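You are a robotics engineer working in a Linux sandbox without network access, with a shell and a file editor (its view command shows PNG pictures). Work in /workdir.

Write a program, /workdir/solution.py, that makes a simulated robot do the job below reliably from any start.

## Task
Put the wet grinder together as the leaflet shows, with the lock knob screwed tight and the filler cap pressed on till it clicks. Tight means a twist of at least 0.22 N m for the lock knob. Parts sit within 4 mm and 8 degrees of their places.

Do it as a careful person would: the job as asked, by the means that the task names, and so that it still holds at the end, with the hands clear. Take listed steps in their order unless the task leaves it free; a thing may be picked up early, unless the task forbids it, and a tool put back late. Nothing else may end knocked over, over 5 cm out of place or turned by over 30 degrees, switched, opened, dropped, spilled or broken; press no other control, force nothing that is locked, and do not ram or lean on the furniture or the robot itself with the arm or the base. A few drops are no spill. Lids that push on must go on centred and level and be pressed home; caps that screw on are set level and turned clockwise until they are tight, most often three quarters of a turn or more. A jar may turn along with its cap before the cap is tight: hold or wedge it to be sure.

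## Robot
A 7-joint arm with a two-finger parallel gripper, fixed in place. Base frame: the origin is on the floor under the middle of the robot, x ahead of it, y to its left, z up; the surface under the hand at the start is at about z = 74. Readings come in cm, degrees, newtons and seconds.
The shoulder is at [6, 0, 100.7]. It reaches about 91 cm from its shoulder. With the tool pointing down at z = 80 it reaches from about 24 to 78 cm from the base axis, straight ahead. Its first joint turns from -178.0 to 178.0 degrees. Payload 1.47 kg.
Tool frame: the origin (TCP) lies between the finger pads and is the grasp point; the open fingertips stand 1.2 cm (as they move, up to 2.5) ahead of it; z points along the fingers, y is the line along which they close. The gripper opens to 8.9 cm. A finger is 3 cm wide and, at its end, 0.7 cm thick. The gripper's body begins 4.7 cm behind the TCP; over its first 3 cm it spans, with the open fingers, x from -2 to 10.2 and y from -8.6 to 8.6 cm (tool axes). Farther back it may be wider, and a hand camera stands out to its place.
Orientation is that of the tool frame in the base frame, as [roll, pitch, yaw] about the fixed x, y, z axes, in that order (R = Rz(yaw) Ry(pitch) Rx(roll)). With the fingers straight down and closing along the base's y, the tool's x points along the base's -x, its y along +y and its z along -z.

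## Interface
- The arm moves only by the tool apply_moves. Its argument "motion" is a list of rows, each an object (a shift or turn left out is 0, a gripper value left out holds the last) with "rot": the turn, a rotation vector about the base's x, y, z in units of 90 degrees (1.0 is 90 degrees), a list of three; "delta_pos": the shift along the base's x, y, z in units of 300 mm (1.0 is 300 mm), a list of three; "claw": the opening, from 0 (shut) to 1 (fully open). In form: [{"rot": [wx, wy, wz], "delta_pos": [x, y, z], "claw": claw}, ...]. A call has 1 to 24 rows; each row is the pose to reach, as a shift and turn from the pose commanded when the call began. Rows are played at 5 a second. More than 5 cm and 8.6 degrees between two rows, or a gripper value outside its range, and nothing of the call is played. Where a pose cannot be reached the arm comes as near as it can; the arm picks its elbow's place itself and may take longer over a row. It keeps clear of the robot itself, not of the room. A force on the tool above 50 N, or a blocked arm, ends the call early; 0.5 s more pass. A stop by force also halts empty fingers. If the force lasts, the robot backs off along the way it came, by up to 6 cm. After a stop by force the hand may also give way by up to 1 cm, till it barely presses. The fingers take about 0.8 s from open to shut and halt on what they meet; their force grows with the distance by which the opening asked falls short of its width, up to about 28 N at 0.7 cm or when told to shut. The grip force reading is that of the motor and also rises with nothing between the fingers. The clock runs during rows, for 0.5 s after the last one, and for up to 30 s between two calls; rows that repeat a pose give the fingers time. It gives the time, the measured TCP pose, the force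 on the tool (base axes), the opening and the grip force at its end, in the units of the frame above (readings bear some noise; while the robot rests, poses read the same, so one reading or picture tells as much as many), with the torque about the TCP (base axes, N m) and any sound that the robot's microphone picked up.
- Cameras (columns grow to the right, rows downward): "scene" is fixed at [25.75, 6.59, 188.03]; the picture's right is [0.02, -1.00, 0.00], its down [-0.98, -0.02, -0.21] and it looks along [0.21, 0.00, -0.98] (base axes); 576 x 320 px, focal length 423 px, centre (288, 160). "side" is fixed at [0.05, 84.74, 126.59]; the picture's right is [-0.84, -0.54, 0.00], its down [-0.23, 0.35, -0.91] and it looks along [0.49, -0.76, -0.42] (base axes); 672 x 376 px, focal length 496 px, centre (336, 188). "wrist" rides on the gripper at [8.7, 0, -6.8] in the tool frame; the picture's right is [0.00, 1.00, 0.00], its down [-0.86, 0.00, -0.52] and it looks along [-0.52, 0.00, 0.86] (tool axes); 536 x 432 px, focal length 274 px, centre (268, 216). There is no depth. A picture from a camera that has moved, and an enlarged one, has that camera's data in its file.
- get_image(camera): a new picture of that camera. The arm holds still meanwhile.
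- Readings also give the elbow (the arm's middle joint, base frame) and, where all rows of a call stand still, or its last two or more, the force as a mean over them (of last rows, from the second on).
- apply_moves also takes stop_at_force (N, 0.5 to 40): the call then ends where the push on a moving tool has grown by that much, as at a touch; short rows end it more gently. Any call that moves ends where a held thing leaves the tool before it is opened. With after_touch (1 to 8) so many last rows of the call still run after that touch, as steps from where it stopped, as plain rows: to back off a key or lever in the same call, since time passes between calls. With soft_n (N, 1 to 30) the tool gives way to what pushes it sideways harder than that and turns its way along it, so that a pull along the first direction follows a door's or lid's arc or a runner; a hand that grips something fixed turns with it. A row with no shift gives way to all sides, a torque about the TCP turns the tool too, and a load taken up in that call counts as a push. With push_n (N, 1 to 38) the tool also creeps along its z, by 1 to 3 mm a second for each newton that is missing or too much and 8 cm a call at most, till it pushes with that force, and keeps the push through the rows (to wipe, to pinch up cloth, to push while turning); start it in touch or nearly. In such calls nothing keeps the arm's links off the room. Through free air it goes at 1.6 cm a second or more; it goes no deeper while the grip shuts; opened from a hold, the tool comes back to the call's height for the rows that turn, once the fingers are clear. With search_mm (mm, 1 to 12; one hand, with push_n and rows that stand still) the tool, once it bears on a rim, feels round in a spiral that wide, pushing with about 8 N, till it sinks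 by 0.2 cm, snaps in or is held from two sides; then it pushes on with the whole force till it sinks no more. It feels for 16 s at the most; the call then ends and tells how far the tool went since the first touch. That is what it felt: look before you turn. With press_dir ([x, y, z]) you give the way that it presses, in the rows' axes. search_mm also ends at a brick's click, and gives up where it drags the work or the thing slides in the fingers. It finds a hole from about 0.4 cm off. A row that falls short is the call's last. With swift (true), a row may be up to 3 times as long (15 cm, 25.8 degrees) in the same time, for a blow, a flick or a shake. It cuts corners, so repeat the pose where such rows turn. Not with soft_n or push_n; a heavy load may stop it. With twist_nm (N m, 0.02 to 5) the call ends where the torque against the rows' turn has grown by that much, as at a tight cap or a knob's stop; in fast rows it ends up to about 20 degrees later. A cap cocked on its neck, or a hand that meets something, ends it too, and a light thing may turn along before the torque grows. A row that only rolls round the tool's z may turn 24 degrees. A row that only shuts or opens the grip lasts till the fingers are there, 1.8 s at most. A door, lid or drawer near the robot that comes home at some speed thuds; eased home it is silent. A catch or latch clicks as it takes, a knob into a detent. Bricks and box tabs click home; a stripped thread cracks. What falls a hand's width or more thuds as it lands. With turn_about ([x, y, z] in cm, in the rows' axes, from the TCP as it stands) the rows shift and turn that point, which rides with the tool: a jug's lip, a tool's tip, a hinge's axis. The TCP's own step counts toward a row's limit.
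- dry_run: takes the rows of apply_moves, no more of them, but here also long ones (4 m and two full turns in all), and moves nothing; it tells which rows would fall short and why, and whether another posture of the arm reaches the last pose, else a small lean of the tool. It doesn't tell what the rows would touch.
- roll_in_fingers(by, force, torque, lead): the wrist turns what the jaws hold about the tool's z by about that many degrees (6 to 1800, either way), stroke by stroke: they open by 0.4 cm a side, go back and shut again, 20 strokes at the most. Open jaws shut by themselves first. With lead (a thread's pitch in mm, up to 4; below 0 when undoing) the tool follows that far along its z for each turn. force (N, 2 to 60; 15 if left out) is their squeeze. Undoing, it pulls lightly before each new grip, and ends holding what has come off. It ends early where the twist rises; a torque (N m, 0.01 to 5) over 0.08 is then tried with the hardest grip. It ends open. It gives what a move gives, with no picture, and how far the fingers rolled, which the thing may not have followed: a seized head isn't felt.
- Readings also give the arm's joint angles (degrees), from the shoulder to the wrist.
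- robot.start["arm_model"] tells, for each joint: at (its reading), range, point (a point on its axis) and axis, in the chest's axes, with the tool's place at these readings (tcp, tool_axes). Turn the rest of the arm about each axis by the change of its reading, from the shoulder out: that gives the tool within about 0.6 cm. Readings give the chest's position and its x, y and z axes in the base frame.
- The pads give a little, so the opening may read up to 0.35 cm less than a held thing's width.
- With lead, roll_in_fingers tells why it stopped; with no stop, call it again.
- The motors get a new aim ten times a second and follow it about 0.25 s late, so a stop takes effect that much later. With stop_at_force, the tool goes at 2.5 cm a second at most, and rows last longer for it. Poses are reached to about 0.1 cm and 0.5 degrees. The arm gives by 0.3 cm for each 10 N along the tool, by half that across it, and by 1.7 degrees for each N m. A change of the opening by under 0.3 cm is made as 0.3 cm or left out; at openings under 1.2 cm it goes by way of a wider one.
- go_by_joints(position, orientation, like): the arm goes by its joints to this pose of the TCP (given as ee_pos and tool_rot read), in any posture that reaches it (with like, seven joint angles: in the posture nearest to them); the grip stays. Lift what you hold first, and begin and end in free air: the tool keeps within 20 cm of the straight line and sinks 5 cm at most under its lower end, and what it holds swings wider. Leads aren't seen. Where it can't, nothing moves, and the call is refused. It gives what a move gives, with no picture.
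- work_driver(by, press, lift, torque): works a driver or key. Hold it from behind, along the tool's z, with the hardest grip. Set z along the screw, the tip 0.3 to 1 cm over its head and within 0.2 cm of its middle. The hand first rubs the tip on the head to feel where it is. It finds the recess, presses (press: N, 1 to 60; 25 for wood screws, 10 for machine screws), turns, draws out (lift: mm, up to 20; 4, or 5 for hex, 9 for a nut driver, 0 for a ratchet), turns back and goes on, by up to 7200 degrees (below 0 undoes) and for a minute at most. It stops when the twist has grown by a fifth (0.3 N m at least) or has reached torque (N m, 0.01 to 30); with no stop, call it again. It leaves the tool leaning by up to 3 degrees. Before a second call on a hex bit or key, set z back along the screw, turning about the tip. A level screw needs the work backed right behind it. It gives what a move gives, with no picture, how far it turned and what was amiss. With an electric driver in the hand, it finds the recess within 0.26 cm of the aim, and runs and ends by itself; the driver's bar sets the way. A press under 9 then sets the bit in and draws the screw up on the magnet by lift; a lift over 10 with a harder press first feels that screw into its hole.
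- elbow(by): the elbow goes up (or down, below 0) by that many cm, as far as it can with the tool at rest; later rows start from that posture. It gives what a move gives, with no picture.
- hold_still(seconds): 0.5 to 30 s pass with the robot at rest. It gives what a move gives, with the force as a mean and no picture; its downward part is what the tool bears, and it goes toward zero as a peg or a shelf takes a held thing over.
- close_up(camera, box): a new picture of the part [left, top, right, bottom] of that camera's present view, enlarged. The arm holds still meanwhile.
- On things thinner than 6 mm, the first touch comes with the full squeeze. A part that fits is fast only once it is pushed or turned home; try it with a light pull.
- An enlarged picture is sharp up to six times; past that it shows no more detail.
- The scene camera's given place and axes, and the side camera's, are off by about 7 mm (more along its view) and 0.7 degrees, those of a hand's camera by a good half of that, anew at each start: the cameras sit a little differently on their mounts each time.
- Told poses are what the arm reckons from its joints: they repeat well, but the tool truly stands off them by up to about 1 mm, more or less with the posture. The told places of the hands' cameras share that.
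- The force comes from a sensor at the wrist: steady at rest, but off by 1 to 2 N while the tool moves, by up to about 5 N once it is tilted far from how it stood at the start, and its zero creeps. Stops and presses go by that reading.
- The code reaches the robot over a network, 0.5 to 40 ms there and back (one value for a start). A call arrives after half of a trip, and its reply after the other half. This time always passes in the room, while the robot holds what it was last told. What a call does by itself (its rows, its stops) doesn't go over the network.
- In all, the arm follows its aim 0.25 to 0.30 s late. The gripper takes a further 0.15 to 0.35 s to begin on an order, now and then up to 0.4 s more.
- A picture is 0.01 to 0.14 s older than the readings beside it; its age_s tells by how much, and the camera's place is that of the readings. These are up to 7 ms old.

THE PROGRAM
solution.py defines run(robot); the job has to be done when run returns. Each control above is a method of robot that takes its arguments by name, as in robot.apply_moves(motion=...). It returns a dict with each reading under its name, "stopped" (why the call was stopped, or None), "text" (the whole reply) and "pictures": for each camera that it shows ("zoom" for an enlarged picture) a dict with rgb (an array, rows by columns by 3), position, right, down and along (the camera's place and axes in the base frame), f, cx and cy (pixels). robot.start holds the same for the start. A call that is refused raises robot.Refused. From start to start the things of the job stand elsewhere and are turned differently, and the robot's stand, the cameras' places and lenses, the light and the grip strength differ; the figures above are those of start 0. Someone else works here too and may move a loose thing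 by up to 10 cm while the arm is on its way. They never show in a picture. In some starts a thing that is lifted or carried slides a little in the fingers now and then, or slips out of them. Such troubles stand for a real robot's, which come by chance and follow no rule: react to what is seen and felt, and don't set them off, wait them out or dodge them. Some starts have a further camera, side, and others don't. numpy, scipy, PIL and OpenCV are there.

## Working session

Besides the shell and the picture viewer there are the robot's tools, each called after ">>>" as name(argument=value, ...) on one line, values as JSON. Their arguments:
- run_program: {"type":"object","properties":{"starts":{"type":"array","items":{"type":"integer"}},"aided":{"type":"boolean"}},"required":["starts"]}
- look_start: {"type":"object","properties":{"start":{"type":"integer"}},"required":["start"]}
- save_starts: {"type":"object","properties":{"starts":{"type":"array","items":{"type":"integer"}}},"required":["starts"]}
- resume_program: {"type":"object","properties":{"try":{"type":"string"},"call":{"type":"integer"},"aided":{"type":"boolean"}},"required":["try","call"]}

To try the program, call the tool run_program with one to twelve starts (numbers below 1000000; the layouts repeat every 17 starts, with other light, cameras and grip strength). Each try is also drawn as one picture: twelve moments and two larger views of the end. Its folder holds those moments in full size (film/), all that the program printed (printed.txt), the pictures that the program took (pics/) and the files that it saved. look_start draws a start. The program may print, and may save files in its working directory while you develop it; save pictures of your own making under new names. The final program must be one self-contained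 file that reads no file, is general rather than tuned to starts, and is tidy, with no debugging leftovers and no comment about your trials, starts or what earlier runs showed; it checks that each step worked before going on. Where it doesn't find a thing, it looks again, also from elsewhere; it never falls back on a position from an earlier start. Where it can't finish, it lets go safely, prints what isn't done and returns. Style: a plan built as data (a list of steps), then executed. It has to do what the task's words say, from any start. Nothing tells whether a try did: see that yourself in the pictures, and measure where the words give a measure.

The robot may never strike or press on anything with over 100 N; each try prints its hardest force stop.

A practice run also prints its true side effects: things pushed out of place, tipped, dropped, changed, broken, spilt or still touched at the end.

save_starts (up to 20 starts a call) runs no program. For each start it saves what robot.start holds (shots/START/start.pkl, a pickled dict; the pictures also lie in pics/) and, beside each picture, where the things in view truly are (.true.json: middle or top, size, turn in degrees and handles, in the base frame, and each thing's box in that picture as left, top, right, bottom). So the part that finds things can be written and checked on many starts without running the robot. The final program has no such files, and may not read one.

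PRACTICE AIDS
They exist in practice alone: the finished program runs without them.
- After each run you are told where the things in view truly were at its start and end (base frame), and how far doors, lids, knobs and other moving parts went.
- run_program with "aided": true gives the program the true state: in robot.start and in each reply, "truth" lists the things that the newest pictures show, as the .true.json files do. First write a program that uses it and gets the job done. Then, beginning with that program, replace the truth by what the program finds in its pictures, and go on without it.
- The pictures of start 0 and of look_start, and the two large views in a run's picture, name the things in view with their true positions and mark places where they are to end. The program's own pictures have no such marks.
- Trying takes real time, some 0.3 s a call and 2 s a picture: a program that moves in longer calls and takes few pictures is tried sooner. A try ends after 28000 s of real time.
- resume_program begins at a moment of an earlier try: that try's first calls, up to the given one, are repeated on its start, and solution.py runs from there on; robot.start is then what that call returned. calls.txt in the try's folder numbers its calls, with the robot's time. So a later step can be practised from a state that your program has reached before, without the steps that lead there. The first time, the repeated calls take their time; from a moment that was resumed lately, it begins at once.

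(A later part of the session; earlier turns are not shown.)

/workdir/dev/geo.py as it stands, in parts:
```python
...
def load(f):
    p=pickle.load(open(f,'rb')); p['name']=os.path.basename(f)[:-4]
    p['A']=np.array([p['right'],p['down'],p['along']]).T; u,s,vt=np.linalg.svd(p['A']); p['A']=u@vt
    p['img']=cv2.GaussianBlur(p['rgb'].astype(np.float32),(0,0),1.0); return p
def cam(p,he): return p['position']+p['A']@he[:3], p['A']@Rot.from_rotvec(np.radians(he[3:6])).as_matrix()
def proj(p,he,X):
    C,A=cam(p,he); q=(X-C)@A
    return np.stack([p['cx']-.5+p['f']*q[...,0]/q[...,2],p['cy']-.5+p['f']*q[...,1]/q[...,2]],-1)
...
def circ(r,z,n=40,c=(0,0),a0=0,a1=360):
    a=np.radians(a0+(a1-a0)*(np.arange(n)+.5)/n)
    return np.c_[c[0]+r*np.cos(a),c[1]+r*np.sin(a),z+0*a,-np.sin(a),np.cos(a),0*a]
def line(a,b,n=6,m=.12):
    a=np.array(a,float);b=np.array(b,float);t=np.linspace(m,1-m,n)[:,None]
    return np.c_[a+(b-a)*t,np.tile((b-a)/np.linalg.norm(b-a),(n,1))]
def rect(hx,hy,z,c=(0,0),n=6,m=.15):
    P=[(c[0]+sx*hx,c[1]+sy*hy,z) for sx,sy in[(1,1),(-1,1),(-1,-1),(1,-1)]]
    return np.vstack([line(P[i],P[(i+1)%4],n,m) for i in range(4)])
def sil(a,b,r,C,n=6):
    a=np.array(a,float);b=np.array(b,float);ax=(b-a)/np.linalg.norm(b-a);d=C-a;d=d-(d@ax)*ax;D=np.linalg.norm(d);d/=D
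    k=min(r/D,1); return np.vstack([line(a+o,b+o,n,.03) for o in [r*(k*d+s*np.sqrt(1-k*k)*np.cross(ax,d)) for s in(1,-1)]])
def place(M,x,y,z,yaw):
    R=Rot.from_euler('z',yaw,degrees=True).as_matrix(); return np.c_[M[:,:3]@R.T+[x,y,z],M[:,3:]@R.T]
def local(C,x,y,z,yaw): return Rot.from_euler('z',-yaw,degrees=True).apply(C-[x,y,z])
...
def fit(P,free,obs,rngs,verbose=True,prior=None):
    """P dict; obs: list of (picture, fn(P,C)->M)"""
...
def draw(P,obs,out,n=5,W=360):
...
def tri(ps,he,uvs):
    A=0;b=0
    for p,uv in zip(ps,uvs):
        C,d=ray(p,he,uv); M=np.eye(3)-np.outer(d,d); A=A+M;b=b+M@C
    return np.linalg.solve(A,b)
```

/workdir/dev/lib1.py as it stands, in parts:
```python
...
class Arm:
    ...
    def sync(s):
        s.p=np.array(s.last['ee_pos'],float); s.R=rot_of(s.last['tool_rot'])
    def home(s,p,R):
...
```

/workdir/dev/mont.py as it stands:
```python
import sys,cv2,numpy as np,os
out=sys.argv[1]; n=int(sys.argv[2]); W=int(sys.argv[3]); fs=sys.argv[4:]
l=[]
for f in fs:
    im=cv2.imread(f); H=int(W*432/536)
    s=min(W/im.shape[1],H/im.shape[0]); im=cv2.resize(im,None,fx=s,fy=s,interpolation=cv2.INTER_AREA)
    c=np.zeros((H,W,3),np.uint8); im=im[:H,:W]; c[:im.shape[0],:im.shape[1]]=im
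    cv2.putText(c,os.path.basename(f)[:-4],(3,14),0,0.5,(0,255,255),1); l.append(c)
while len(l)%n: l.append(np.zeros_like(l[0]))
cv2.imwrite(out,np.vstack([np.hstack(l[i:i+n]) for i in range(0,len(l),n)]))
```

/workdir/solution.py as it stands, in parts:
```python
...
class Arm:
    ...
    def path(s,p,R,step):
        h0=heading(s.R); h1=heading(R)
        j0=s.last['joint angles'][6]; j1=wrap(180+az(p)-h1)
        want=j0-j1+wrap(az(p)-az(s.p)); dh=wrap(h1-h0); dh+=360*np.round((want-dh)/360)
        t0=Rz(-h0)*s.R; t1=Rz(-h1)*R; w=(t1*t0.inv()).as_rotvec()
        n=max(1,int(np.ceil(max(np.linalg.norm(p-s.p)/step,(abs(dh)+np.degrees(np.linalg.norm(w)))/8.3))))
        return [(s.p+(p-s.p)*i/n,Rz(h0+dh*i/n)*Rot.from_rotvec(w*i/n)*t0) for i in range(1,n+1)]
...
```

View /workdir/dev/m1.png

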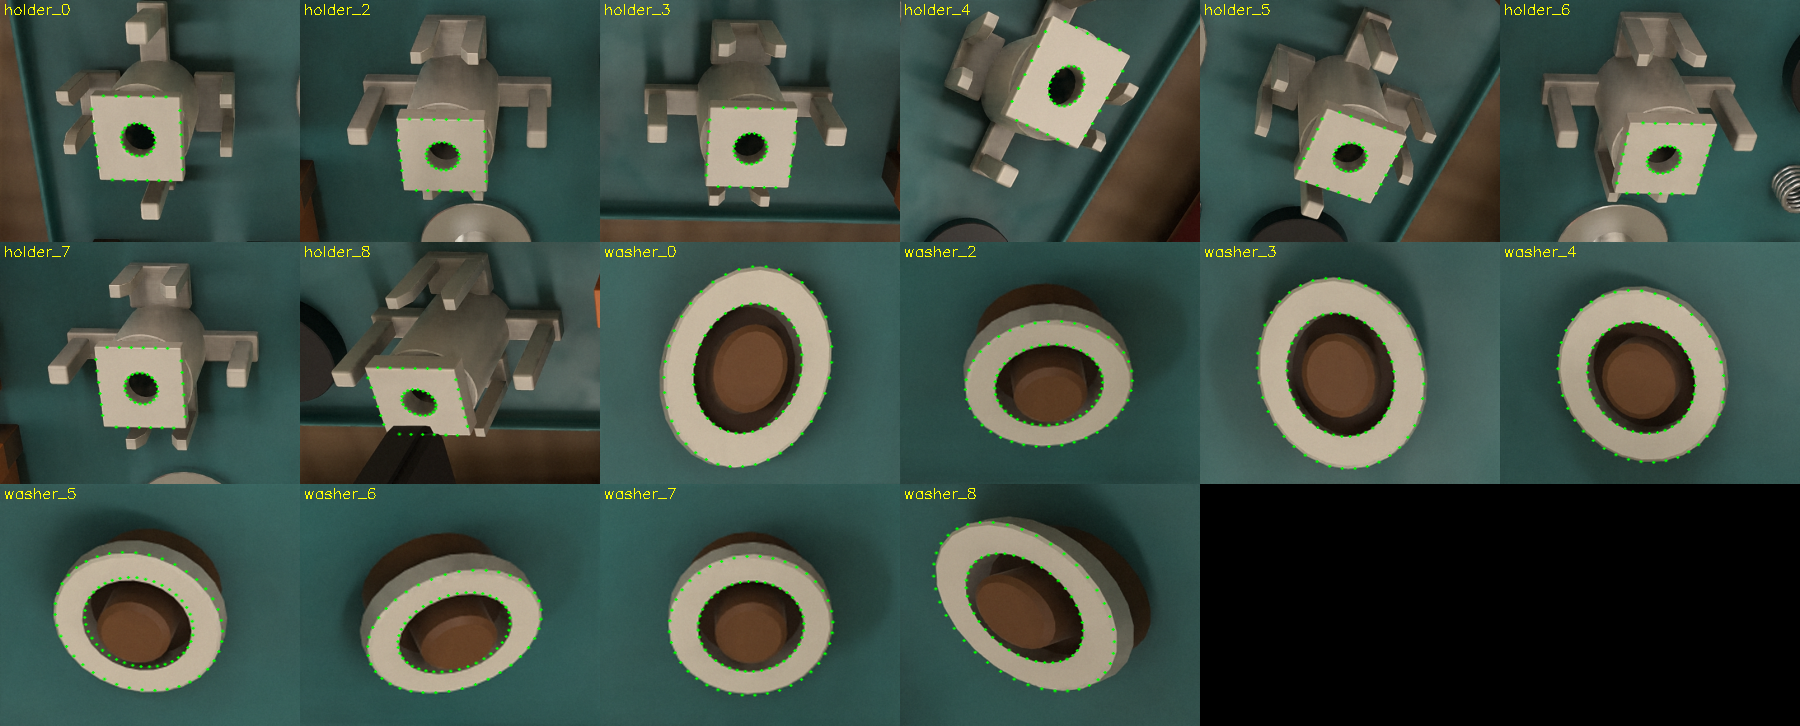

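```bash
cd /workdir/dev; cat > m1.py <<'E'
from geo import *
D='../runs/008_start0/'
P=pickle.load(open('P0.pkl','rb')); he=np.array([P['h%d'%i] for i in range(6)])
def T(pts,s=536/300,frame=None):
    X=tri([load(D+n+'.pkl') for n,_,_ in pts],he,[(u*s,v*s) for _,u,v in pts])
    return X if frame is None else local(X,*frame)
fr=(P['hx'],P['hy'],P['hz'],P['ha'])
print('peg',T([('holder_2',238,140),('holder_3',57,133)],frame=fr))
print('prong',T([('holder_3',180,52),('holder_2',126,195)],frame=fr))
print('prong',T([('holder_7',52,55+240-242),('holder_3',123,198)],frame=fr))
print('tip',T([('tip_0',137,221),('tip_1',203,168),('tip_2',60,171),('tip_3',140,205)]))
print('sq top edge',T([('sq_4',172,429-241),('sq_1',160,131)]))
print('tube',T([('tube_0',143,605-482),('tube_3',146,605-482)]))
print('button',T([('stone_2',170,365-290),('stone_6',177,360-290)],536/360))
print('button2',T([('stone2_2',170,75),('stone2_6',177,80)],536/360))
print('sleeve',T([('wiper_0',83,766-580),('wiper_1',78,735-580),('wiper_6',186,699-580),('wiper_8',166,835-580)],536/360))
print('blade end',T([('wiper_0',272,764-580),('wiper_1',273,738-580),('wiper_6',178,850-580),('wiper_8',156,686-580)],536/360))
E
python3 m1.py; cd ../runs/008_start0; python3 ../../dev/mont.py ../../dev/m1.png 6 300 ring_[037].png plate_[037].png knob_[347].png cap_[347].png spring_[037].png neck_[013].png; python3 -c "
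import cv2,numpy as np
l=[cv2.imread(f'grip_{k}.png') for k in (0,5)]
cv2.imwrite('../../dev/m2.png',np.hstack(l))"
```

```text
peg [ 3.632 -0.033 -1.34 ]
prong [-1.106 -3.228 -1.862]
prong [-1.049  3.075 -0.362]
tip [44.414 10.259 97.333]
sq top edge [44.953  9.696 92.339]
tube [39.921 37.622 82.515]
button [36.497 -6.896 78.197]
button2 [ 36.387 -16.135  78.135]
sleeve [43.441 -7.669 81.139]
blade end [ 43.376 -13.154  80.925]
```

View /workdir/dev/m1.png

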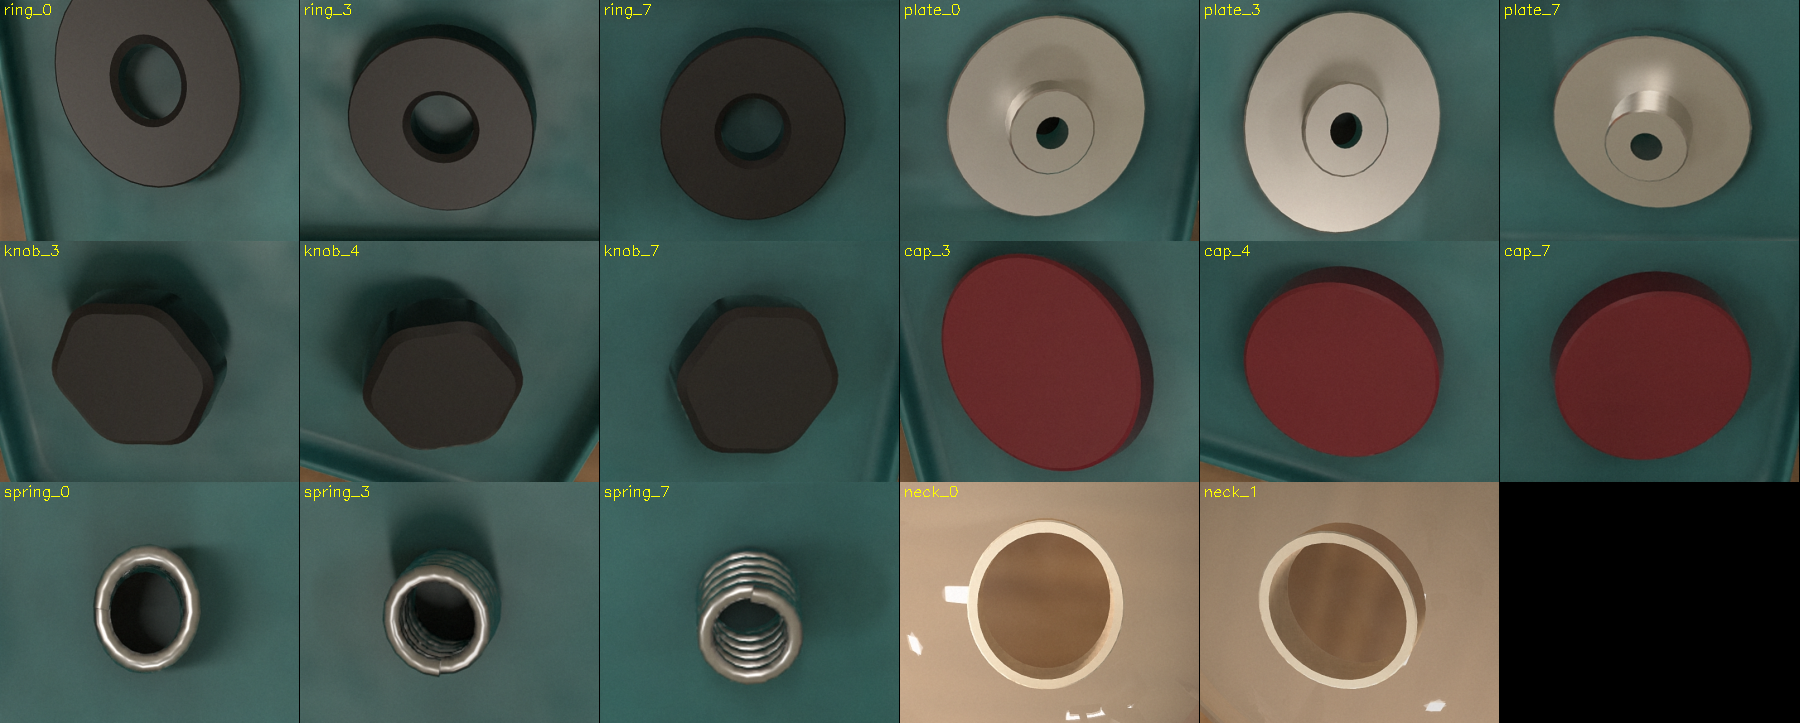

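```bash
cd /workdir/dev; cat > m2.py <<'E'
from geo import *
import io,contextlib
D='../runs/008_start0/'
P0=pickle.load(open('P0.pkl','rb'))
H={k:P0[k] for k in P0 if k[0]=='h' and k[1].isdigit()}
ALL=[]
def go(pat,fn,first,rngs=(14,10,6,4),fix=(),**init):
    P=dict(H); P.update(init)
    def f(P,C):
        fr=(P['x'],P['y'],P['z'],P.get('a',0)); return place(fn(P,local(C,*fr)),*fr)
    obs=[(load(g),f) for q in pat.split() for g in sorted(glob.glob(D+q+'.pkl'))]
    fit(P,first,obs,[25,15],verbose=False)
    fit(P,[k for k in init if k not in fix],obs,rngs,verbose=False,prior={k:(v,1.) for k,v in init.items()})
    print(pat,{k:round(float(P[k]),3) for k in init})
    for p,_ in obs[:3]: ALL.append((p,(lambda P_,C,P=P,f=f: f(P,C))))
    return P
xy=['x','y']
def hexa(r,z,h=.55):
    return np.vstack([place(line([r,-h,z],[r,h,z],5),0,0,0,30+60*i) for i in range(6)])
go('ring_[0347]',lambda P,C:np.vstack([circ(P['ro'],0),circ(P['rc'],0)]),xy,x=60.4,y=-9.5,z=75.68,ro=2.6,rc=1.1)
go('plate_[02347]',lambda P,C:np.vstack([circ(P['ro'],P['dz']),circ(P['rb'],0),circ(P['rh'],0,20)]),xy,x=51.8,y=-20.1,z=76.18,ro=2.8,dz=-1.2,rb=1.15,rh=.45)
go('cap_[347]',lambda P,C:circ(P['ro'],0),xy,x=67.5,y=-19.6,z=75.8,ro=2.8)
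go('knob_[347]',lambda P,C:hexa(P['r'],0),xy,x=67.9,y=-10.1,z=76.6,r=1.68,a=-1)
go('spring_[037]',lambda P,C:np.vstack([circ(P['ro'],0),circ(P['ri'],0)]),xy,x=59.9,y=-15.8,z=76.15,ro=.87,ri=.62)
go('tube_?',lambda P,C:np.vstack([circ(P['ro'],0),circ(P['ri'],0)]),xy,x=39.92,y=37.62,z=82.5,ro=1.3,ri=.85)
go('neck_?',lambda P,C:np.vstack([circ(P['ro'],0),circ(P['ri'],0)]),xy,x=63.6,y=37.2,z=81.85,ro=2.5,ri=2.15)
go('wtube?',lambda P,C:circ(P['ro'],0,80),xy,rngs=(4,3),x=39.92,y=37.62,z=84.85,ro=10.1)
go('tip_[013]',lambda P,C:np.vstack([circ(P['rt'],0,20),sil([0,0,-.4],[0,0,-3],P['rs'],C)]),['z'],x=44.414,y=10.259,z=97.333,rt=.28,rs=.4)
def far(C): return np.degrees(np.arctan2(C[1],C[0]))
go('sq_[0124]',lambda P,C:np.vstack([circ(P['r'],0,20,a0=far(C)-100,a1=far(C)+100),sil([0,0,-.2],[0,0,-2],P['r2'],C)]),['z'],x=44.414,y=10.259,z=91.0,r=.8,r2=.8)
go('foot_[0145]',lambda P,C:np.vstack([circ(.8,0,20,a0=far(C)-80,a1=far(C)+80)]),['z'],fix=xy,x=44.414,y=10.259,z=82)
go('wiper_[1680]',lambda P,C:np.vstack([rect(P['so'],P['so'],0),rect(P['si'],P['si'],0),line([P['t'],-1,P['dz']],[P['t'],-5,P['dz']]),line([-P['t'],-1,P['dz']],[-P['t'],-5,P['dz']]),line([-.15,-P['L'],P['dz']],[.15,-P['L'],P['dz']],3)]),xy,x=43.441,y=-7.669,z=81.1,a=-.7,so=.75,si=.48,t=.25,dz=-.1,L=5.6)
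go('holder_[03727]',lambda P,C:np.vstack([rect(1.636,1.636,0)]+[rect(P['ph'],P['ph'],P['pz'],(s*P['px'],0),3,.3) for s in(1,-1)]+[rect(P['fa'],P['fb'],P['fz'],(s*P['fx'],t*P['fy']),3,.3) for s in(1,-1) for t in(1,-1)]),xy,rngs=(8,6,4),x=51.43,y=-10.91,z=80.374,a=-.7,px=3.63,pz=-1.35,ph=.38,fx=1.0,fy=3.2,fz=-1.86,fa=.2,fb=.25)
draw(H,ALL,'m1.png',8,240)
E
time python3 m2.py
```

```text
ring_[0347] {'x': 60.449, 'y': -9.53, 'z': 75.721, 'ro': 2.656, 'rc': 1.112}
plate_[02347] {'x': 51.829, 'y': -20.113, 'z': 76.197, 'ro': 2.841, 'dz': -1.189, 'rb': 1.141, 'rh': 0.449}
cap_[347] {'x': 67.519, 'y': -19.61, 'z': 75.772, 'ro': 2.808}
knob_[347] {'x': 68.01, 'y': -10.1, 'z': 76.82, 'r': 1.712, 'a': -0.721}
spring_[037] {'x': 59.891, 'y': -15.856, 'z': 76.173, 'ro': 0.827, 'ri': 0.647}
tube_? {'x': 39.862, 'y': 37.608, 'z': 82.473, 'ro': 1.327, 'ri': 0.908}
neck_? {'x': 63.541, 'y': 37.23, 'z': 81.946, 'ro': 2.5, 'ri': 2.187}
wtube? {'x': 39.883, 'y': 37.5, 'z': 84.746, 'ro': 10.117}
tip_[013] {'x': 44.428, 'y': 10.247, 'z': 97.366, 'rt': 0.3, 'rs': 0.398}
sq_[0124] {'x': 44.398, 'y': 10.24, 'z': 91.09, 'r': 0.85, 'r2': 0.844}
foot_[0145] {'x': 44.414, 'y': 10.259, 'z': 81.483}
wiper_[1680] {'x': 43.462, 'y': -7.615, 'z': 81.058, 'a': -0.801, 'so': 0.74, 'si': 0.469, 't': 0.233, 'dz': -0.045, 'L': 5.577}
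holder_[03727] {'x': 51.43, 'y': -10.914, 'z': 80.363, 'a': -0.697, 'px': 3.598, 'pz': -1.347, 'ph': 0.387, 'fx': 1.094, 'fy': 3.25, 'fz': -1.902, 'fa': 0.201, 'fb': 0.244}
real	0m3.328s
user	0m3.180s
sys	0m0.229s
```

View /workdir/dev/m1.png

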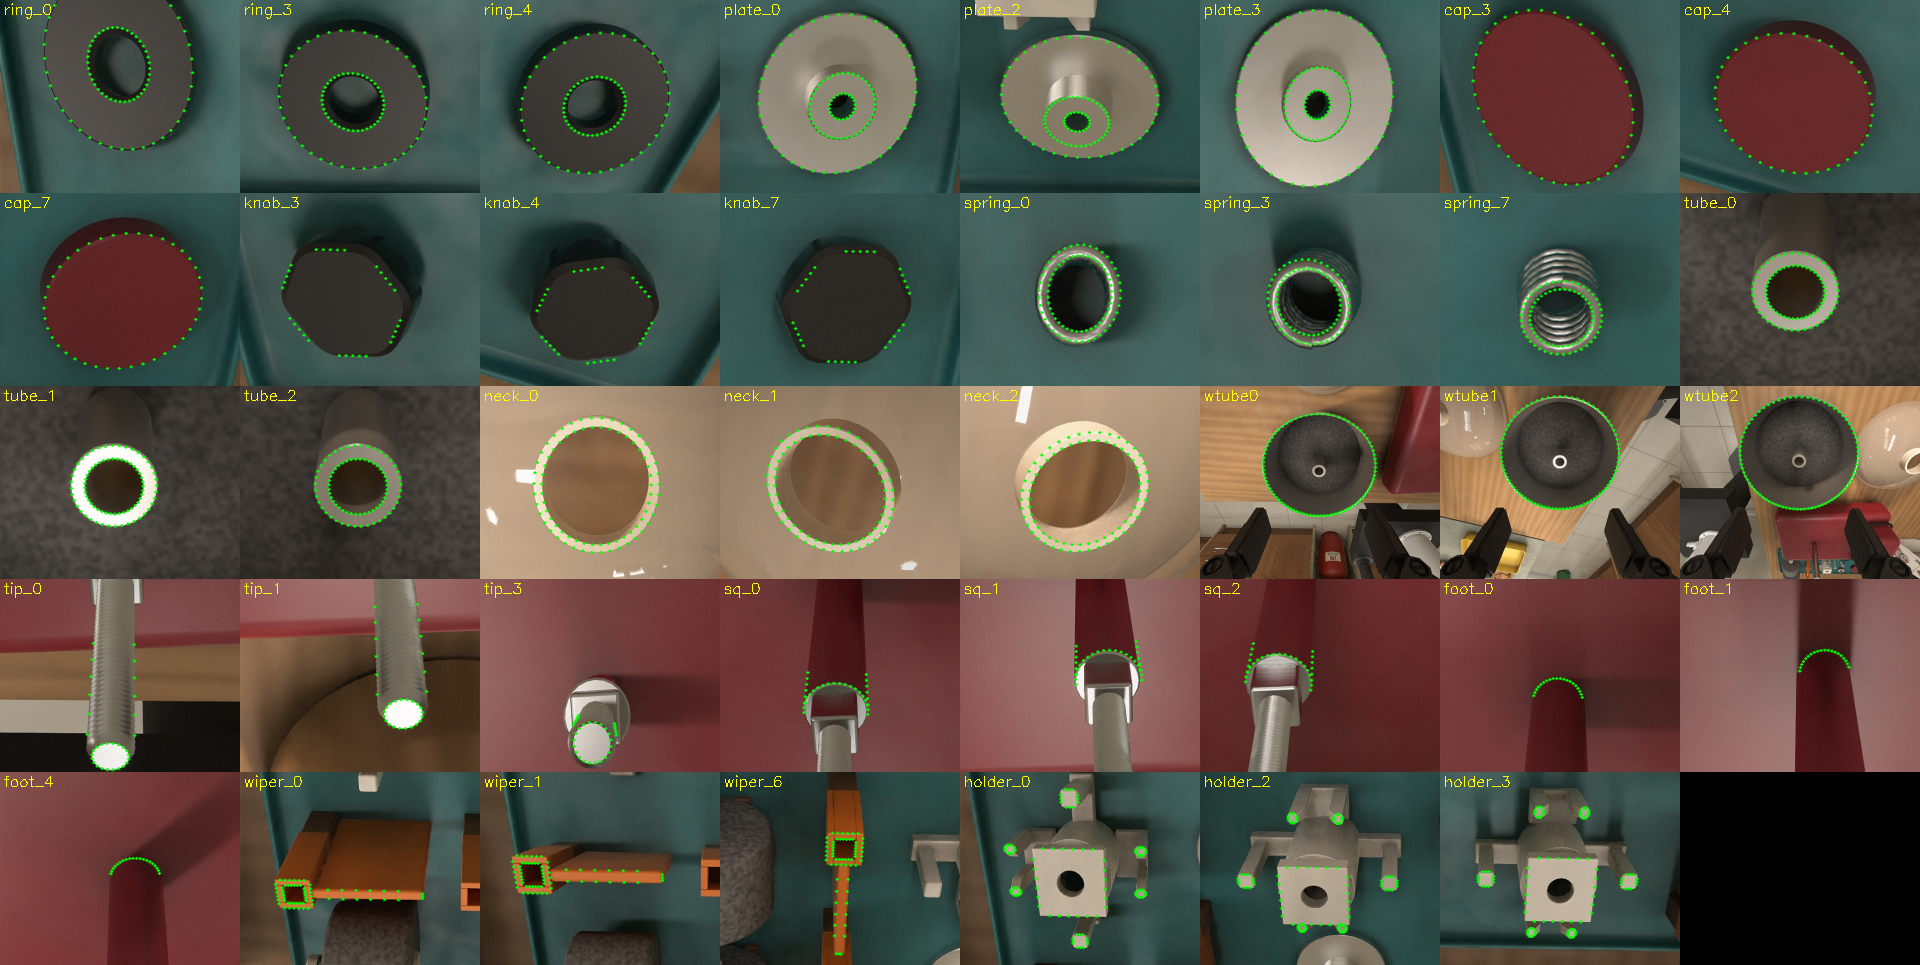

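```bash
cd /workdir/dev; cat > m3.py <<'E'
exec(open('m2.py').read().split("go('ring")[0])
def ycirc(r,y,n=30,a0=0,a1=360):
    M=circ(r,y,n,a0=a0,a1=a1); return M[:,[0,2,1,3,5,4]]
def stone(P,C):
    s=np.sign(C[1]); up=np.degrees(np.arctan2(C[2],C[0]))
    L=[sil([0,-1.7,0],[0,1.7,0],P['r'],C,8), ycirc(P['re'],-s*P['hw'],20,up-60,up+60)]
    if C[1]>2.5: L+=[ycirc(P['rb'],P['yb'],20), ycirc(P['rb2'],P['yb2'],8,up-70,up+70)]
    if C[1]<-3: L+=[ycirc(P['rc'],P['yc'],20)]
    if abs(C[1])<8: L+=[ycirc(P['re'],s*P['hw'],20,up-60,up+60)] if abs(C[1])<2.5 else []
    return np.vstack(L)
go('stone_[268]',stone,xy,x=36.45,y=-10.25,z=78.27,a=-.7,r=3.8,re=3.7,hw=2.1,rb=.8,yb=3.5,rb2=.9,yb2=3.05,rc=1.1,yc=-2.25)
go('stone2_[168]',stone,xy,x=36.35,y=-19.55,z=78.27,a=-.7,r=3.8,re=3.7,hw=2.1,rb=.8,yb=3.5,rb2=.9,yb2=3.05,rc=1.1,yc=-2.25)
draw(H,ALL,'m1.png',3,536)
# gripper: resample the side pictures onto tool planes
out=[]
for k,ax in [(0,1),(1,1),(2,1),(5,0)]:
    p=load(D+f'grip_{k}.pkl'); R=Rot.from_euler('xyz',p['tool_rot'],degrees=True).as_matrix(); s=22
    u,z=np.meshgrid(np.arange(-12*s,12*s)/s*(1 if ax==0 else 1),np.arange(-16*s,4*s)/s)
    X=np.array(p['ee_pos'])+u[...,None]*R[:,ax]+z[...,None]*R[:,2]
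    q=proj(p,np.zeros(6),X).astype(np.float32); im=cv2.remap(p['rgb'][:,:,::-1],q[...,0],q[...,1],cv2.INTER_LINEAR)
    im=cv2.convertScaleAbs(im,alpha=1.2,beta=20)
    for i in range(-12,13,2): cv2.line(im,((i+12)*s,0),((i+12)*s,20*s),(0,200,0) if i else (0,0,255),1); cv2.putText(im,str(i),((i+12)*s+2,20*s-3),0,.35,(255,0,0))
    for i in range(-16,5,2): cv2.line(im,(0,(i+16)*s),(24*s,(i+16)*s),(0,200,0) if i else (0,0,255),1); cv2.putText(im,str(i),(2,(i+16)*s-2),0,.35,(255,0,0))
    out.append(im); print(k,R.T@(p['position']-p['ee_pos']))
cv2.imwrite('m2.png',np.vstack([np.hstack(out[:2]),np.hstack(out[2:])]))
E
python3 m3.py
```

```text
stone_[268] {'x': 36.437, 'y': -10.234, 'z': 78.233, 'a': -0.842, 'r': 3.804, 're': 3.734, 'hw': 2.017, 'rb': 0.793, 'yb': 3.539, 'rb2': 0.902, 'yb2': 2.96, 'rc': 1.23, 'yc': -2.13}
stone2_[168] {'x': 36.337, 'y': -19.532, 'z': 78.3, 'a': -0.824, 'r': 3.793, 're': 3.708, 'hw': 2.0, 'rb': 0.79, 'yb': 3.573, 'rb2': 0.901, 'yb2': 2.992, 'rc': 1.205, 'yc': -2.123}Traceback (most recent call last):
  File "/workdir/dev/m3.py", line 17, in <module>
    p=load(D+f'grip_{k}.pkl'); R=Rot.from_euler('xyz',p['tool_rot'],degrees=True).as_matrix(); s=22
                                 ~~~~~~~~~~~~~~^^^^^^^^^^^^^^^^^^^^^^^^^^^^^^^^^^
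  File "scipy/spatial/transform/_rotation.pyx", line 1428, in scipy.spatial.transform._rotation.Rotation.from_euler
  File "scipy/spatial/transform/_rotation.pyx", line 541, in scipy.spatial.transform._rotation._format_angles
ValueError: Expected `angles` to be at most 2-dimensional with width equal to number of axes specified, got () for shape
```

View /workdir/dev/m1.png

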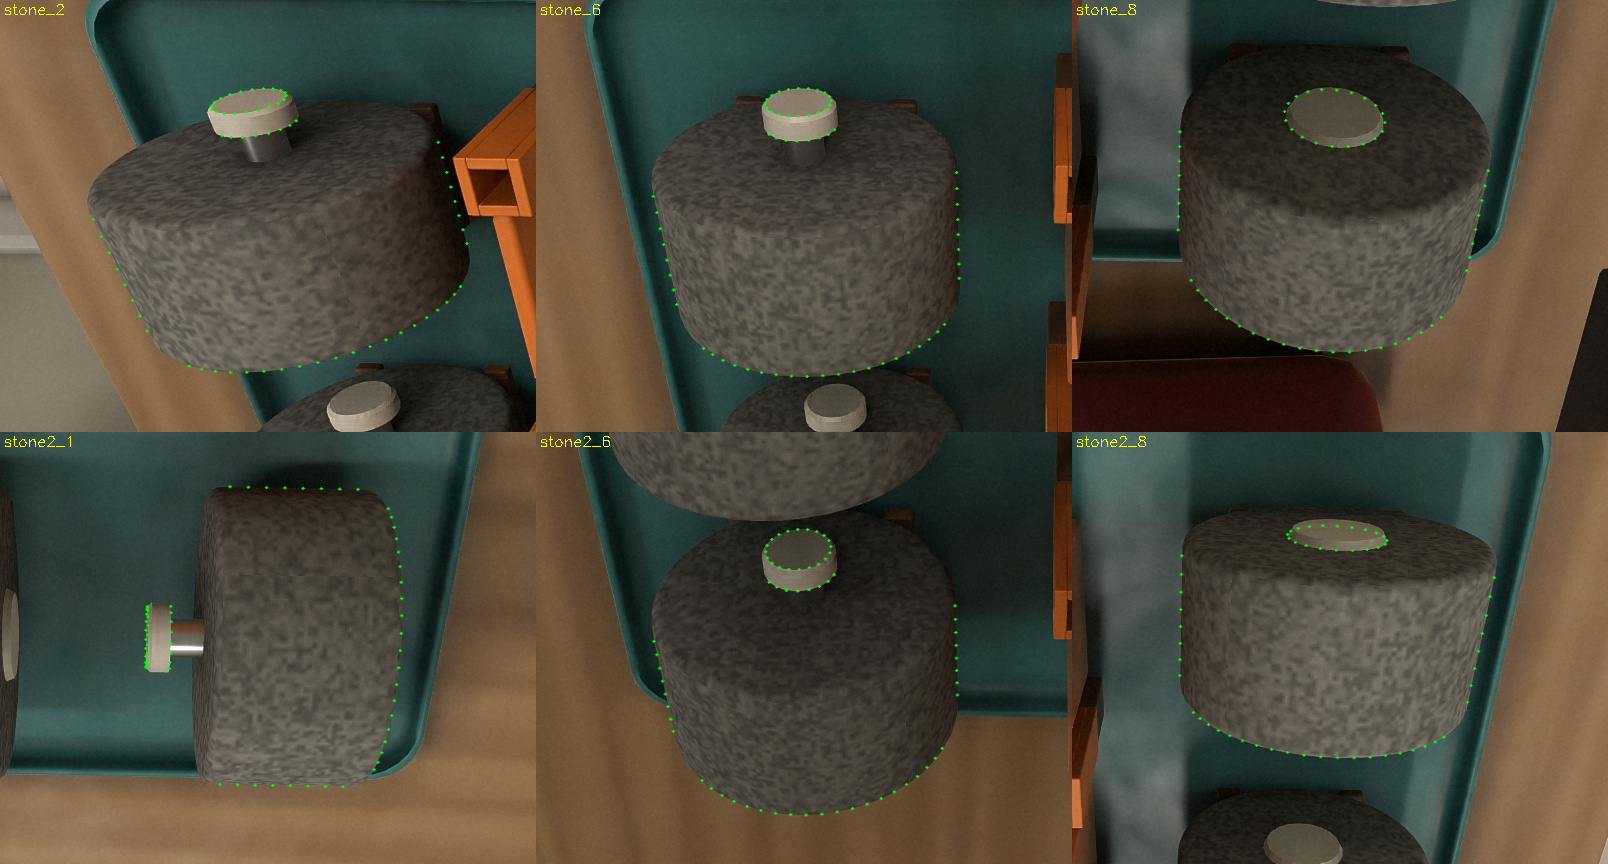

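View /workdir/dev/m2.png

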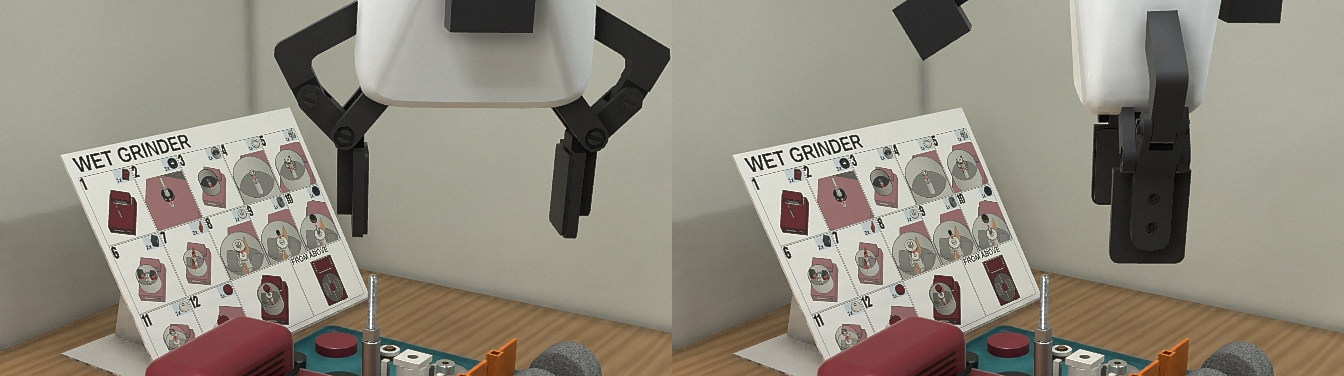

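```bash
cd /workdir/dev; cat > m4.py <<'E'
from geo import *
out=[]
for f,ax,pos,rot in [('g_25_1.0',1,[25.82,42.42,110.92],[-179.8,0.1,-57.7]),('g_25_0.6',1,[25.82,42.42,110.92],[-179.8,0.1,-57.7]),('g_25_0.3',1,[25.82,42.42,110.92],[-179.8,0.1,-57.7]),('g_115_0.0',0,[25.81,42.41,110.92],[-179.6,0.1,32.1])]:
    p=load(f'../runs/007_start0/{f}.pkl'); R=Rot.from_euler('xyz',rot,degrees=True).as_matrix(); s=26
    u,z=np.meshgrid(np.arange(-12*s,12*s)/s,np.arange(-14*s,4*s)/s)
    X=np.array(pos)+u[...,None]*R[:,ax]+z[...,None]*R[:,2]
    q=proj(p,np.zeros(6),X).astype(np.float32); im=cv2.remap(p['rgb'][:,:,::-1],q[...,0],q[...,1],cv2.INTER_LINEAR)
    im=cv2.convertScaleAbs(im,alpha=1.2,beta=20)
    for i in range(-12,13,2): cv2.line(im,((i+12)*s,0),((i+12)*s,18*s),(0,200,0) if i else (0,0,255),1); cv2.putText(im,str(i),((i+12)*s+2,18*s-3),0,.4,(255,0,0))
    for i in range(-14,5,2): cv2.line(im,(0,(i+14)*s),(24*s,(i+14)*s),(0,200,0) if i else (0,0,255),1); cv2.putText(im,str(i),(2,(i+14)*s-2),0,.4,(255,0,0))
    out.append(im); print(R.T@(p['position']-pos))
cv2.imwrite('m2.png',np.vstack([np.hstack(out[:2]),np.hstack(out[2:])]))
E
python3 m4.py
```

```text
[-49.569  -0.886 -15.581]
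[-49.569  -0.886 -15.581]
[-49.569  -0.886 -15.581]
[  0.645 -49.656 -15.325]
```

View /workdir/dev/m2.png

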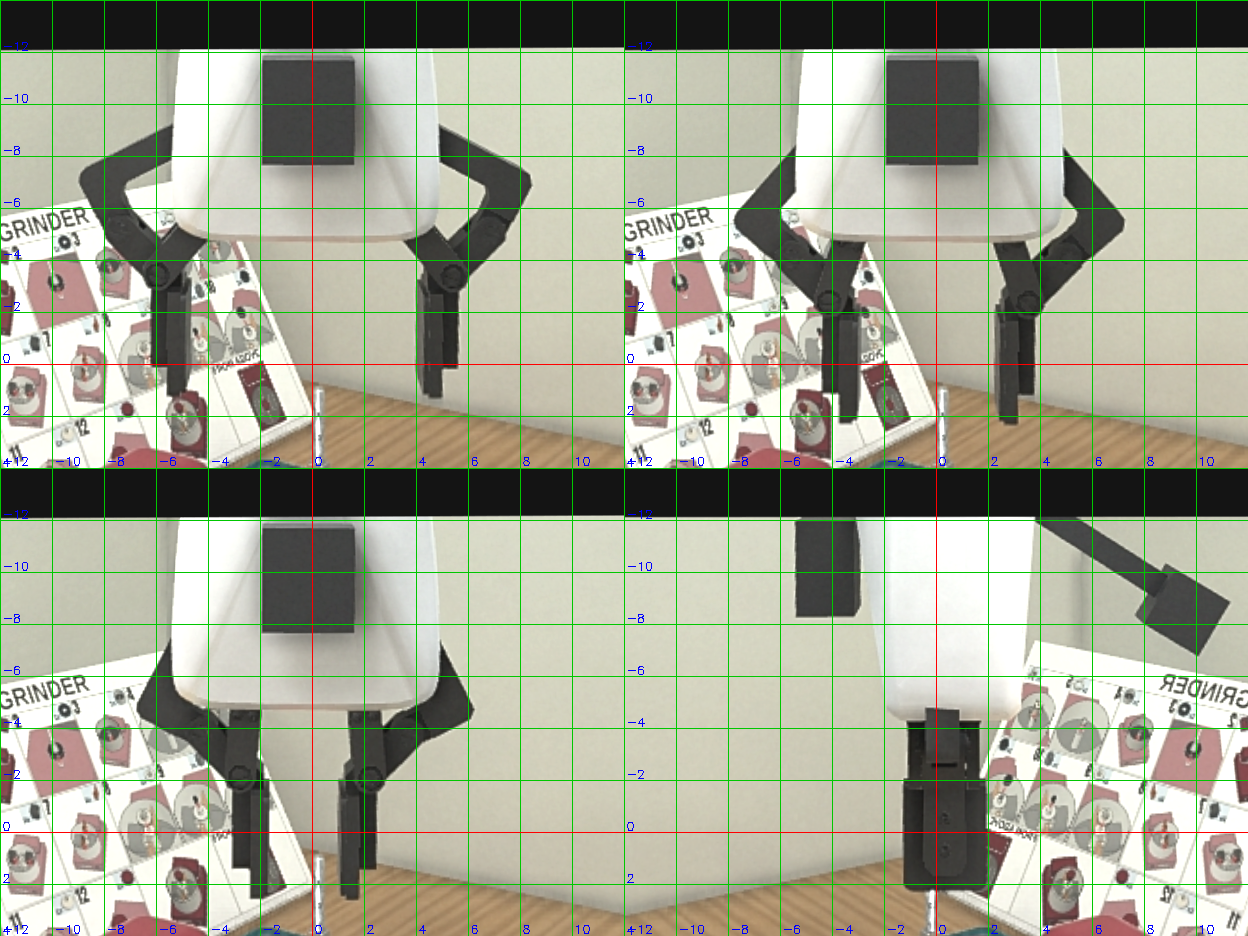

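```bash
cd /workdir; cat > dev/lib2.py <<'E'
import numpy as np, cv2, pickle
from scipy.spatial.transform import Rotation as Rot
np.set_printoptions(precision=2,suppress=True,linewidth=200)
def rot_of(r): return Rot.from_euler('xyz', r, degrees=True)
def Rz(a): return Rot.from_euler('z',a,degrees=True)
def down(yaw, pitch=0.0):
    return Rz(yaw)*Rot.from_euler('y', -pitch, degrees=True)*Rot.from_euler('xyz',[180,0,180],degrees=True)
def wrap(a): return (a+180)%360-180
def heading(R):
    y=R.apply([0,1,0]); return np.degrees(np.arctan2(y[1],y[0]))-90
def az(p): return np.degrees(np.arctan2(p[1],p[0]-6))
def tip(w): return np.sqrt(5.5**2-(w/2-0.9)**2)-3.0
Z=np.array([0,0,1.])
class Arm:
    def __init__(s, robot):
        s.r=robot; s.last=robot.start; s.claw=None
    @property
    def p(s): return np.array(s.last['ee_pos'],float)
    @property
    def R(s): return rot_of(s.last['tool_rot'])
    def home(s,p,R):
        j7=wrap(180+az(p)-heading(R))
        s.last=s.r.go_by_joints(position=list(map(float,p)),orientation=R.as_euler('xyz',degrees=True).tolist(),like=[float(az(p)),0,0,100,0,85,float(j7)])
    def path(s,p,R,step):
        h0=heading(s.R); h1=heading(R)
        j0=s.last['joint angles'][6]; j1=wrap(180+az(p)-h1)
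        want=j0-j1+wrap(az(p)-az(s.p)); dh=wrap(h1-h0); dh+=360*np.round((want-dh)/360)
        t0=Rz(-h0)*s.R; t1=Rz(-h1)*R; w=(t1*t0.inv()).as_rotvec()
        n=max(1,int(np.ceil(max(np.linalg.norm(p-s.p)/step,(abs(dh)+np.degrees(np.linalg.norm(w)))/8.3))))
        return [(s.p+(p-s.p)*i/n,Rz(h0+dh*i/n)*Rot.from_rotvec(w*i/n)*t0) for i in range(1,n+1)]
    def rows(s,rows,**kw):
        s.last=s.r.apply_moves(motion=rows,**kw); return s.last
    def go(s,p=None,R=None,step=4.0,hold=1,**kw):
        p=s.p if p is None else np.array(p,float); R=s.R if R is None else R
        poses=s.path(p,R,step); poses+=[poses[-1]]*hold
        p0,R0=s.p,s.R
        while poses:
            ch,poses=poses[:20],poses[20:]
            s.rows([dict(delta_pos=((q-p0)/30).tolist(),rot=((Q*R0.inv()).as_rotvec()/(np.pi/2)).tolist()) for q,Q in ch],**kw)
            if s.last['stopped']: break
            p0,R0=ch[-1]
        return s.last
    def exact(s,p,R):
        e=[]
        for i in range(5):
            s.go(p,R); e.append(np.linalg.norm(s.p-p))
            if e[-1]<0.025: break
        return e
    def grip(s,w):
        return s.rows([dict(claw=float(np.clip(w/8.89,0,1)))]*2)
    def say(s,tag):
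        r=s.last; extra=[l for l in r['text'].split('\n') if not l.startswith(('time_s','ee_pos','tool_rot','force:','moment','width','grasp_f','joint','elbow','chest'))]
        print(tag,r['time_s'],r['ee_pos'],r['tool_rot'],'F',r['force'],'M',r['moment'],'w',r['width'],r['grasp_force'],'J7',r['joint angles'][6],r['stopped'],extra)
    def pic(s,name,cam='wrist',box=None):
        r=s.r.get_image(camera=cam) if box is None else s.r.close_up(camera=cam,box=[float(b) for b in box])
        p=dict(r['pictures']['zoom' if box is not None else cam])
        p['ee_pos']=s.last['ee_pos']; p['tool_rot']=s.last['tool_rot']; p['width']=s.last['width']
        cv2.imwrite(name+'.png',p['rgb'][:,:,::-1])
        pickle.dump(p,open(name+'.pkl','wb'))
        return p
def proj(p,X):
    d=np.array(X,float)-p['position']; z=d@p['along']
    return np.array([p['cx']+p['f']*(d@p['right'])/z,p['cy']+p['f']*(d@p['down'])/z]),z
def zoom(a,p,name,X,r,cam='wrist'):
    H,W=p['rgb'].shape[:2]
    (u,v),z=proj(p,X); h=min(H/2,p['f']*r/z); w=h*W/H
    if z<0 or not(0<u<W and 0<v<H): return None
    u=np.clip(u,w,W-w); v=np.clip(v,h,H-h)
    return a.pic(name,cam,[max(0,u-w),max(0,v-h),min(W,u+w),min(H,v+h)])
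SIDE=dict(position=np.array([0.05,84.74,126.59]),right=np.array([-0.8391,-0.5439,0.]),down=np.array([-0.2282,0.3521,-0.9077]),along=np.array([0.4937,-0.7617,-0.4196]),f=496.5,cx=336.,cy=188.,rgb=np.zeros((376,672,3)))
S=np.array([44.42,10.25,97.35]); G=3.0
def pick(a,name,top,h,pitch,w,depth,xo=0,gap=1.0,safe=103):
    top=np.array(top); R=down(h,pitch); p=top-depth*Z-R.apply([xo,0,tip(w)])
    a.go([a.p[0],a.p[1],max(safe,a.p[2])]); a.go([p[0],p[1],safe],R); a.grip(min(8.89,w+gap))
    a.go(p+3*Z,R); print(a.exact(p+(depth+.3)*Z,R)); a.go(p,R,step=.5,stop_at_force=6); a.say(name+' down')
    a.grip(0); a.say('shut'); rel=(a.R.inv().apply(top-a.p),a.R.inv())
    a.go(a.p+2*Z,step=.5); a.go([a.p[0],a.p[1],safe],hold=4); a.say('up'); a.pic(name+'_hand')
    return rel
def over(a,rel,top,turn,dz=0):
    R=Rz(turn)*rel[1].inv(); return np.array(top)+dz*Z-R.apply(rel[0]),R
def put(a,name,rel,xy,ztop0,ztop1,turn,w,safe=106,force=5,side=True):
    p,R=over(a,rel,[xy[0],xy[1],ztop0],turn)
    a.go([a.p[0],a.p[1],max(safe,p[2]+1)]); a.go([p[0],p[1],a.p[2]],R); a.go(p+.7*Z,R); print(a.exact(p,R)); a.pic(name+'_over'); a.say(name+' over')
    a.go(p+(ztop1-ztop0)*Z,R,step=.5,stop_at_force=force); a.say(name+' in'); print('  top now',a.p+a.R.apply(rel[0]))
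    a.pic(name+'_in'); zoom(a,SIDE,name+'_side',[44.4,10.2,93],11,'side')
    if w: a.grip(w); a.say('open'); a.go(a.p+1.5*Z,step=.5,stop_at_force=6); a.go([a.p[0],a.p[1],safe]); a.say('away')
def inspect(a,name,z=92,r=6):
    a.go([S[0]-6,S[1],105],down(180)); p=a.pic(name+'_w'); zoom(a,p,name+'_z',[S[0],S[1],z],r)
E
cat dev/lib2.py > solution.py; cat >> solution.py <<'E'
def run(robot):
    a=Arm(robot)
    a.home([47,-20,110],down(180))
    rel=pick(a,'ring',[60.449,-9.53,75.7],90,38,5.36,0.6,xo=0.75)
    put(a,'ring',rel,S,S[2]+1.7,82.8,0,6.2)
    inspect(a,'ring',84)
    rel=pick(a,'drum',[39.862,37.608,82.47],180,0,2.66,1.3,safe=106)
    put(a,'drum',rel,S,S[2]+8.9,91.0,0,3.6,safe=112)
    inspect(a,'drum')
    rel=pick(a,'washer',[60.309,-21.019,75.79],180,0,2.76,0.6)
    put(a,'washer',rel,S,S[2]+1.0,91.7,0,3.6)
    inspect(a,'washer',91,3)
    rel=pick(a,'holder',[51.43,-10.914,80.37],179.3,0,3.28,0.65)
    put(a,'holder',rel,S,S[2]+6.4,91.5,G+.7,4.0,safe=108)
    inspect(a,'holder')
E
```

```text
(no output)
```

>>> run_program(starts=[0])

```text
start 0: the program ran to its end; ended at 164 s after 128 calls; force stops 0; side effects: none; picture: runs/009_start0/film.png
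truly, at the start (base frame, cm): wet grinder middle [49.3, 10.5, 85.6], turned -87.0 degrees; drive ring middle [60.3, -9.5, 75.0], turned -91.0 degrees; grinder drum middle [39.8, 37.6, 79.4], turned -88.0 degrees; nylon washer middle [60.2, -21.0, 75.4], turned -91.0 degrees; roller holder middle [51.3, -10.9, 77.3], turned -91.0 degrees; roller stone middle [36.3, -9.6, 78.2], turned -91.0 degrees; batter wiper middle [43.3, -10.0, 77.7], turned 179.0 degrees; roller stone middle [36.2, -18.9, 78.2], turned -91.0 degrees; batter wiper middle [43.2, -18.0, 77.7], turned 179.0 degrees; pressure plate middle [51.7, -20.1, 75.2], turned -91.0 degrees; steel spring middle [59.8, -15.8, 75.3], turned -91.0 degrees; drum lid middle [63.5, 37.2, 77.9], turned -94.0 degrees; lock knob middle [67.8, -10.1, 75.5], turned -91.0 degrees; filler cap middle [67.4, -19.6, 75.1], turned -91.0 degrees; teal tray middle [51.3, -14.9, 76.7], turned -91.0 degrees
truly, at the end (base frame, cm): wet grinder middle [49.3, 10.5, 85.6], turned -87.0 degrees; drive ring middle [44.3, 10.3, 82.1], turned -91.0 degrees; grinder drum middle [44.4, 10.2, 88.1], turned -87.0 degrees; nylon washer middle [44.3, 10.2, 91.3], turned -91.0 degrees; roller holder middle [44.4, 10.3, 89.4], turned -87.0 degrees; roller stone middle [36.3, -9.6, 78.2], turned -91.0 degrees; batter wiper middle [43.3, -10.0, 77.7], turned 179.0 degrees; roller stone middle [36.2, -18.9, 78.2], turned -91.0 degrees; batter wiper middle [43.2, -18.0, 77.7], turned 179.0 degrees; pressure plate middle [51.7, -20.1, 75.2], turned -91.0 degrees; steel spring middle [59.8, -15.8, 75.3], turned -91.0 degrees; drum lid middle [63.5, 37.2, 77.9], turned -94.0 degrees; lock knob middle [67.8, -10.1, 75.5], turned -91.0 degrees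; filler cap middle [67.4, -19.6, 75.1], turned -91.0 degrees; teal tray middle [51.3, -14.9, 76.7], turned -91.0 degrees
 0.16, 0.14]']
up 107.2 [60.34, -21.01, 102.95] [179.6, 0.1, 0.0] F [-0.1, 0.2, -0.1] M [-0.03, -0.02, -0.01] w 2.77 27.9 J7 -22.0 None ['mean force: [-0.31, 0.36, 0.22]']
[np.float64(0.06944062211703073), np.float64(0.08063498000248143), np.float64(0.1284601105401975), np.float64(0.07376991256603109), np.float64(0.10780538019969654)]
washer over 116.6 [44.45, 10.36, 100.31] [179.4, 0.0, 0.0] F [-0.2, 0.3, 0.0] M [-0.05, -0.03, 0.0] w 2.77 27.5 J7 12.6 None []
washer in 120.2 [44.42, 10.24, 93.6] [179.5, 0.0, 0.0] F [-0.5, 0.2, 1.4] M [-0.02, 0.02, 0.01] w 2.77 28.4 J7 13.0 None []
  top now [44.42 10.22 91.69]
open 121.6 [44.42, 10.24, 93.6] [179.5, 0.0, 0.0] F [-0.1, 0.1, 0.0] M [-0.03, -0.02, 0.0] w 3.64 0.1 J7 13.0 None ['mean force: [-0.13, 0.17, 0.41]']
away 124.3 [44.4, 10.21, 106.06] [179.5, -0.1, 0.0] F [-0.1, 0.1, -0.1] M [-0.02, -0.01, 0.0] w 3.64 0.1 J7 11.6 None []
[np.float64(0.07138627377982523), np.float64(0.038682903936420564), np.float64(0.06675327770355698), np.float64(0.09063506870641874), np.float64(0.03842352218308996)]
holder down 137.7 [51.44, -10.93, 82.18] [179.8, 0.0, -0.8] F [0.0, 0.1, 0.1] M [-0.01, 0.0, 0.01] w 4.25 0.1 J7 -13.2 None []
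shut 139.6 [51.44, -10.91, 82.19] [179.8, -0.1, -0.8] F [0.1, 0.0, 0.1] M [-0.04, 0.0, 0.01] w 3.28 27.8 J7 -13.1 None ['mean force: [0.18, 0.09, 0.15]']
up 143.4 [51.44, -10.89, 102.96] [179.8, 0.0, -0.8] F [0.2, -0.1, -0.8] M [0.01, 0.03, 0.0] w 3.28 27.9 J7 -12.4 None ['mean force: [-0.05, 0.01, -0.52]']
[np.float64(0.10061174539549952), np.float64(0.08996131668311924), np.float64(0.07187713007840779), np.float64(0.08325619816263587), np.float64(0.07653352671566815)]
holder over 152.4 [44.38, 10.2, 105.55] [179.9, -0.2, 2.9] F [0.1, 0.1, -0.8] M [-0.02, 0.01, 0.0] w 3.28 28.3 J7 9.2 None []
holder in 158.5 [44.47, 10.33, 94.29] [179.8, -0.2, 2.9] F [-0.3, 0.0, 0.6] M [-0.02, 0.01, 0.01] w 3.28 28.4 J7 9.8 stopped in row 5: the force on the tool changed by as much as was asked; the commanded pose now lies on the row's line, as far along as the tool got ["stopped in row 5: the force on the tool changed by as much as was asked; the commanded pose now lies on the row's line, as far along as the tool got"]
  top now [44.46 10.33 92.47]
open 159.9 [44.47, 10.33, 94.29] [179.9, -0.2, 2.9] F [0.0, -0.1, 0.1] M [0.01, 0.0, 0.0] w 4.0 0.0 J7 9.8 None ['mean force: [-0.04, 0.02, 0.14]']
away 162.8 [44.47, 10.32, 108.04] [179.9, -0.2, 2.9] F [0.1, 0.1, -0.2] M [-0.02, 0.0, 0.0] w 4.0 0.1 J7 9.5 None []
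```

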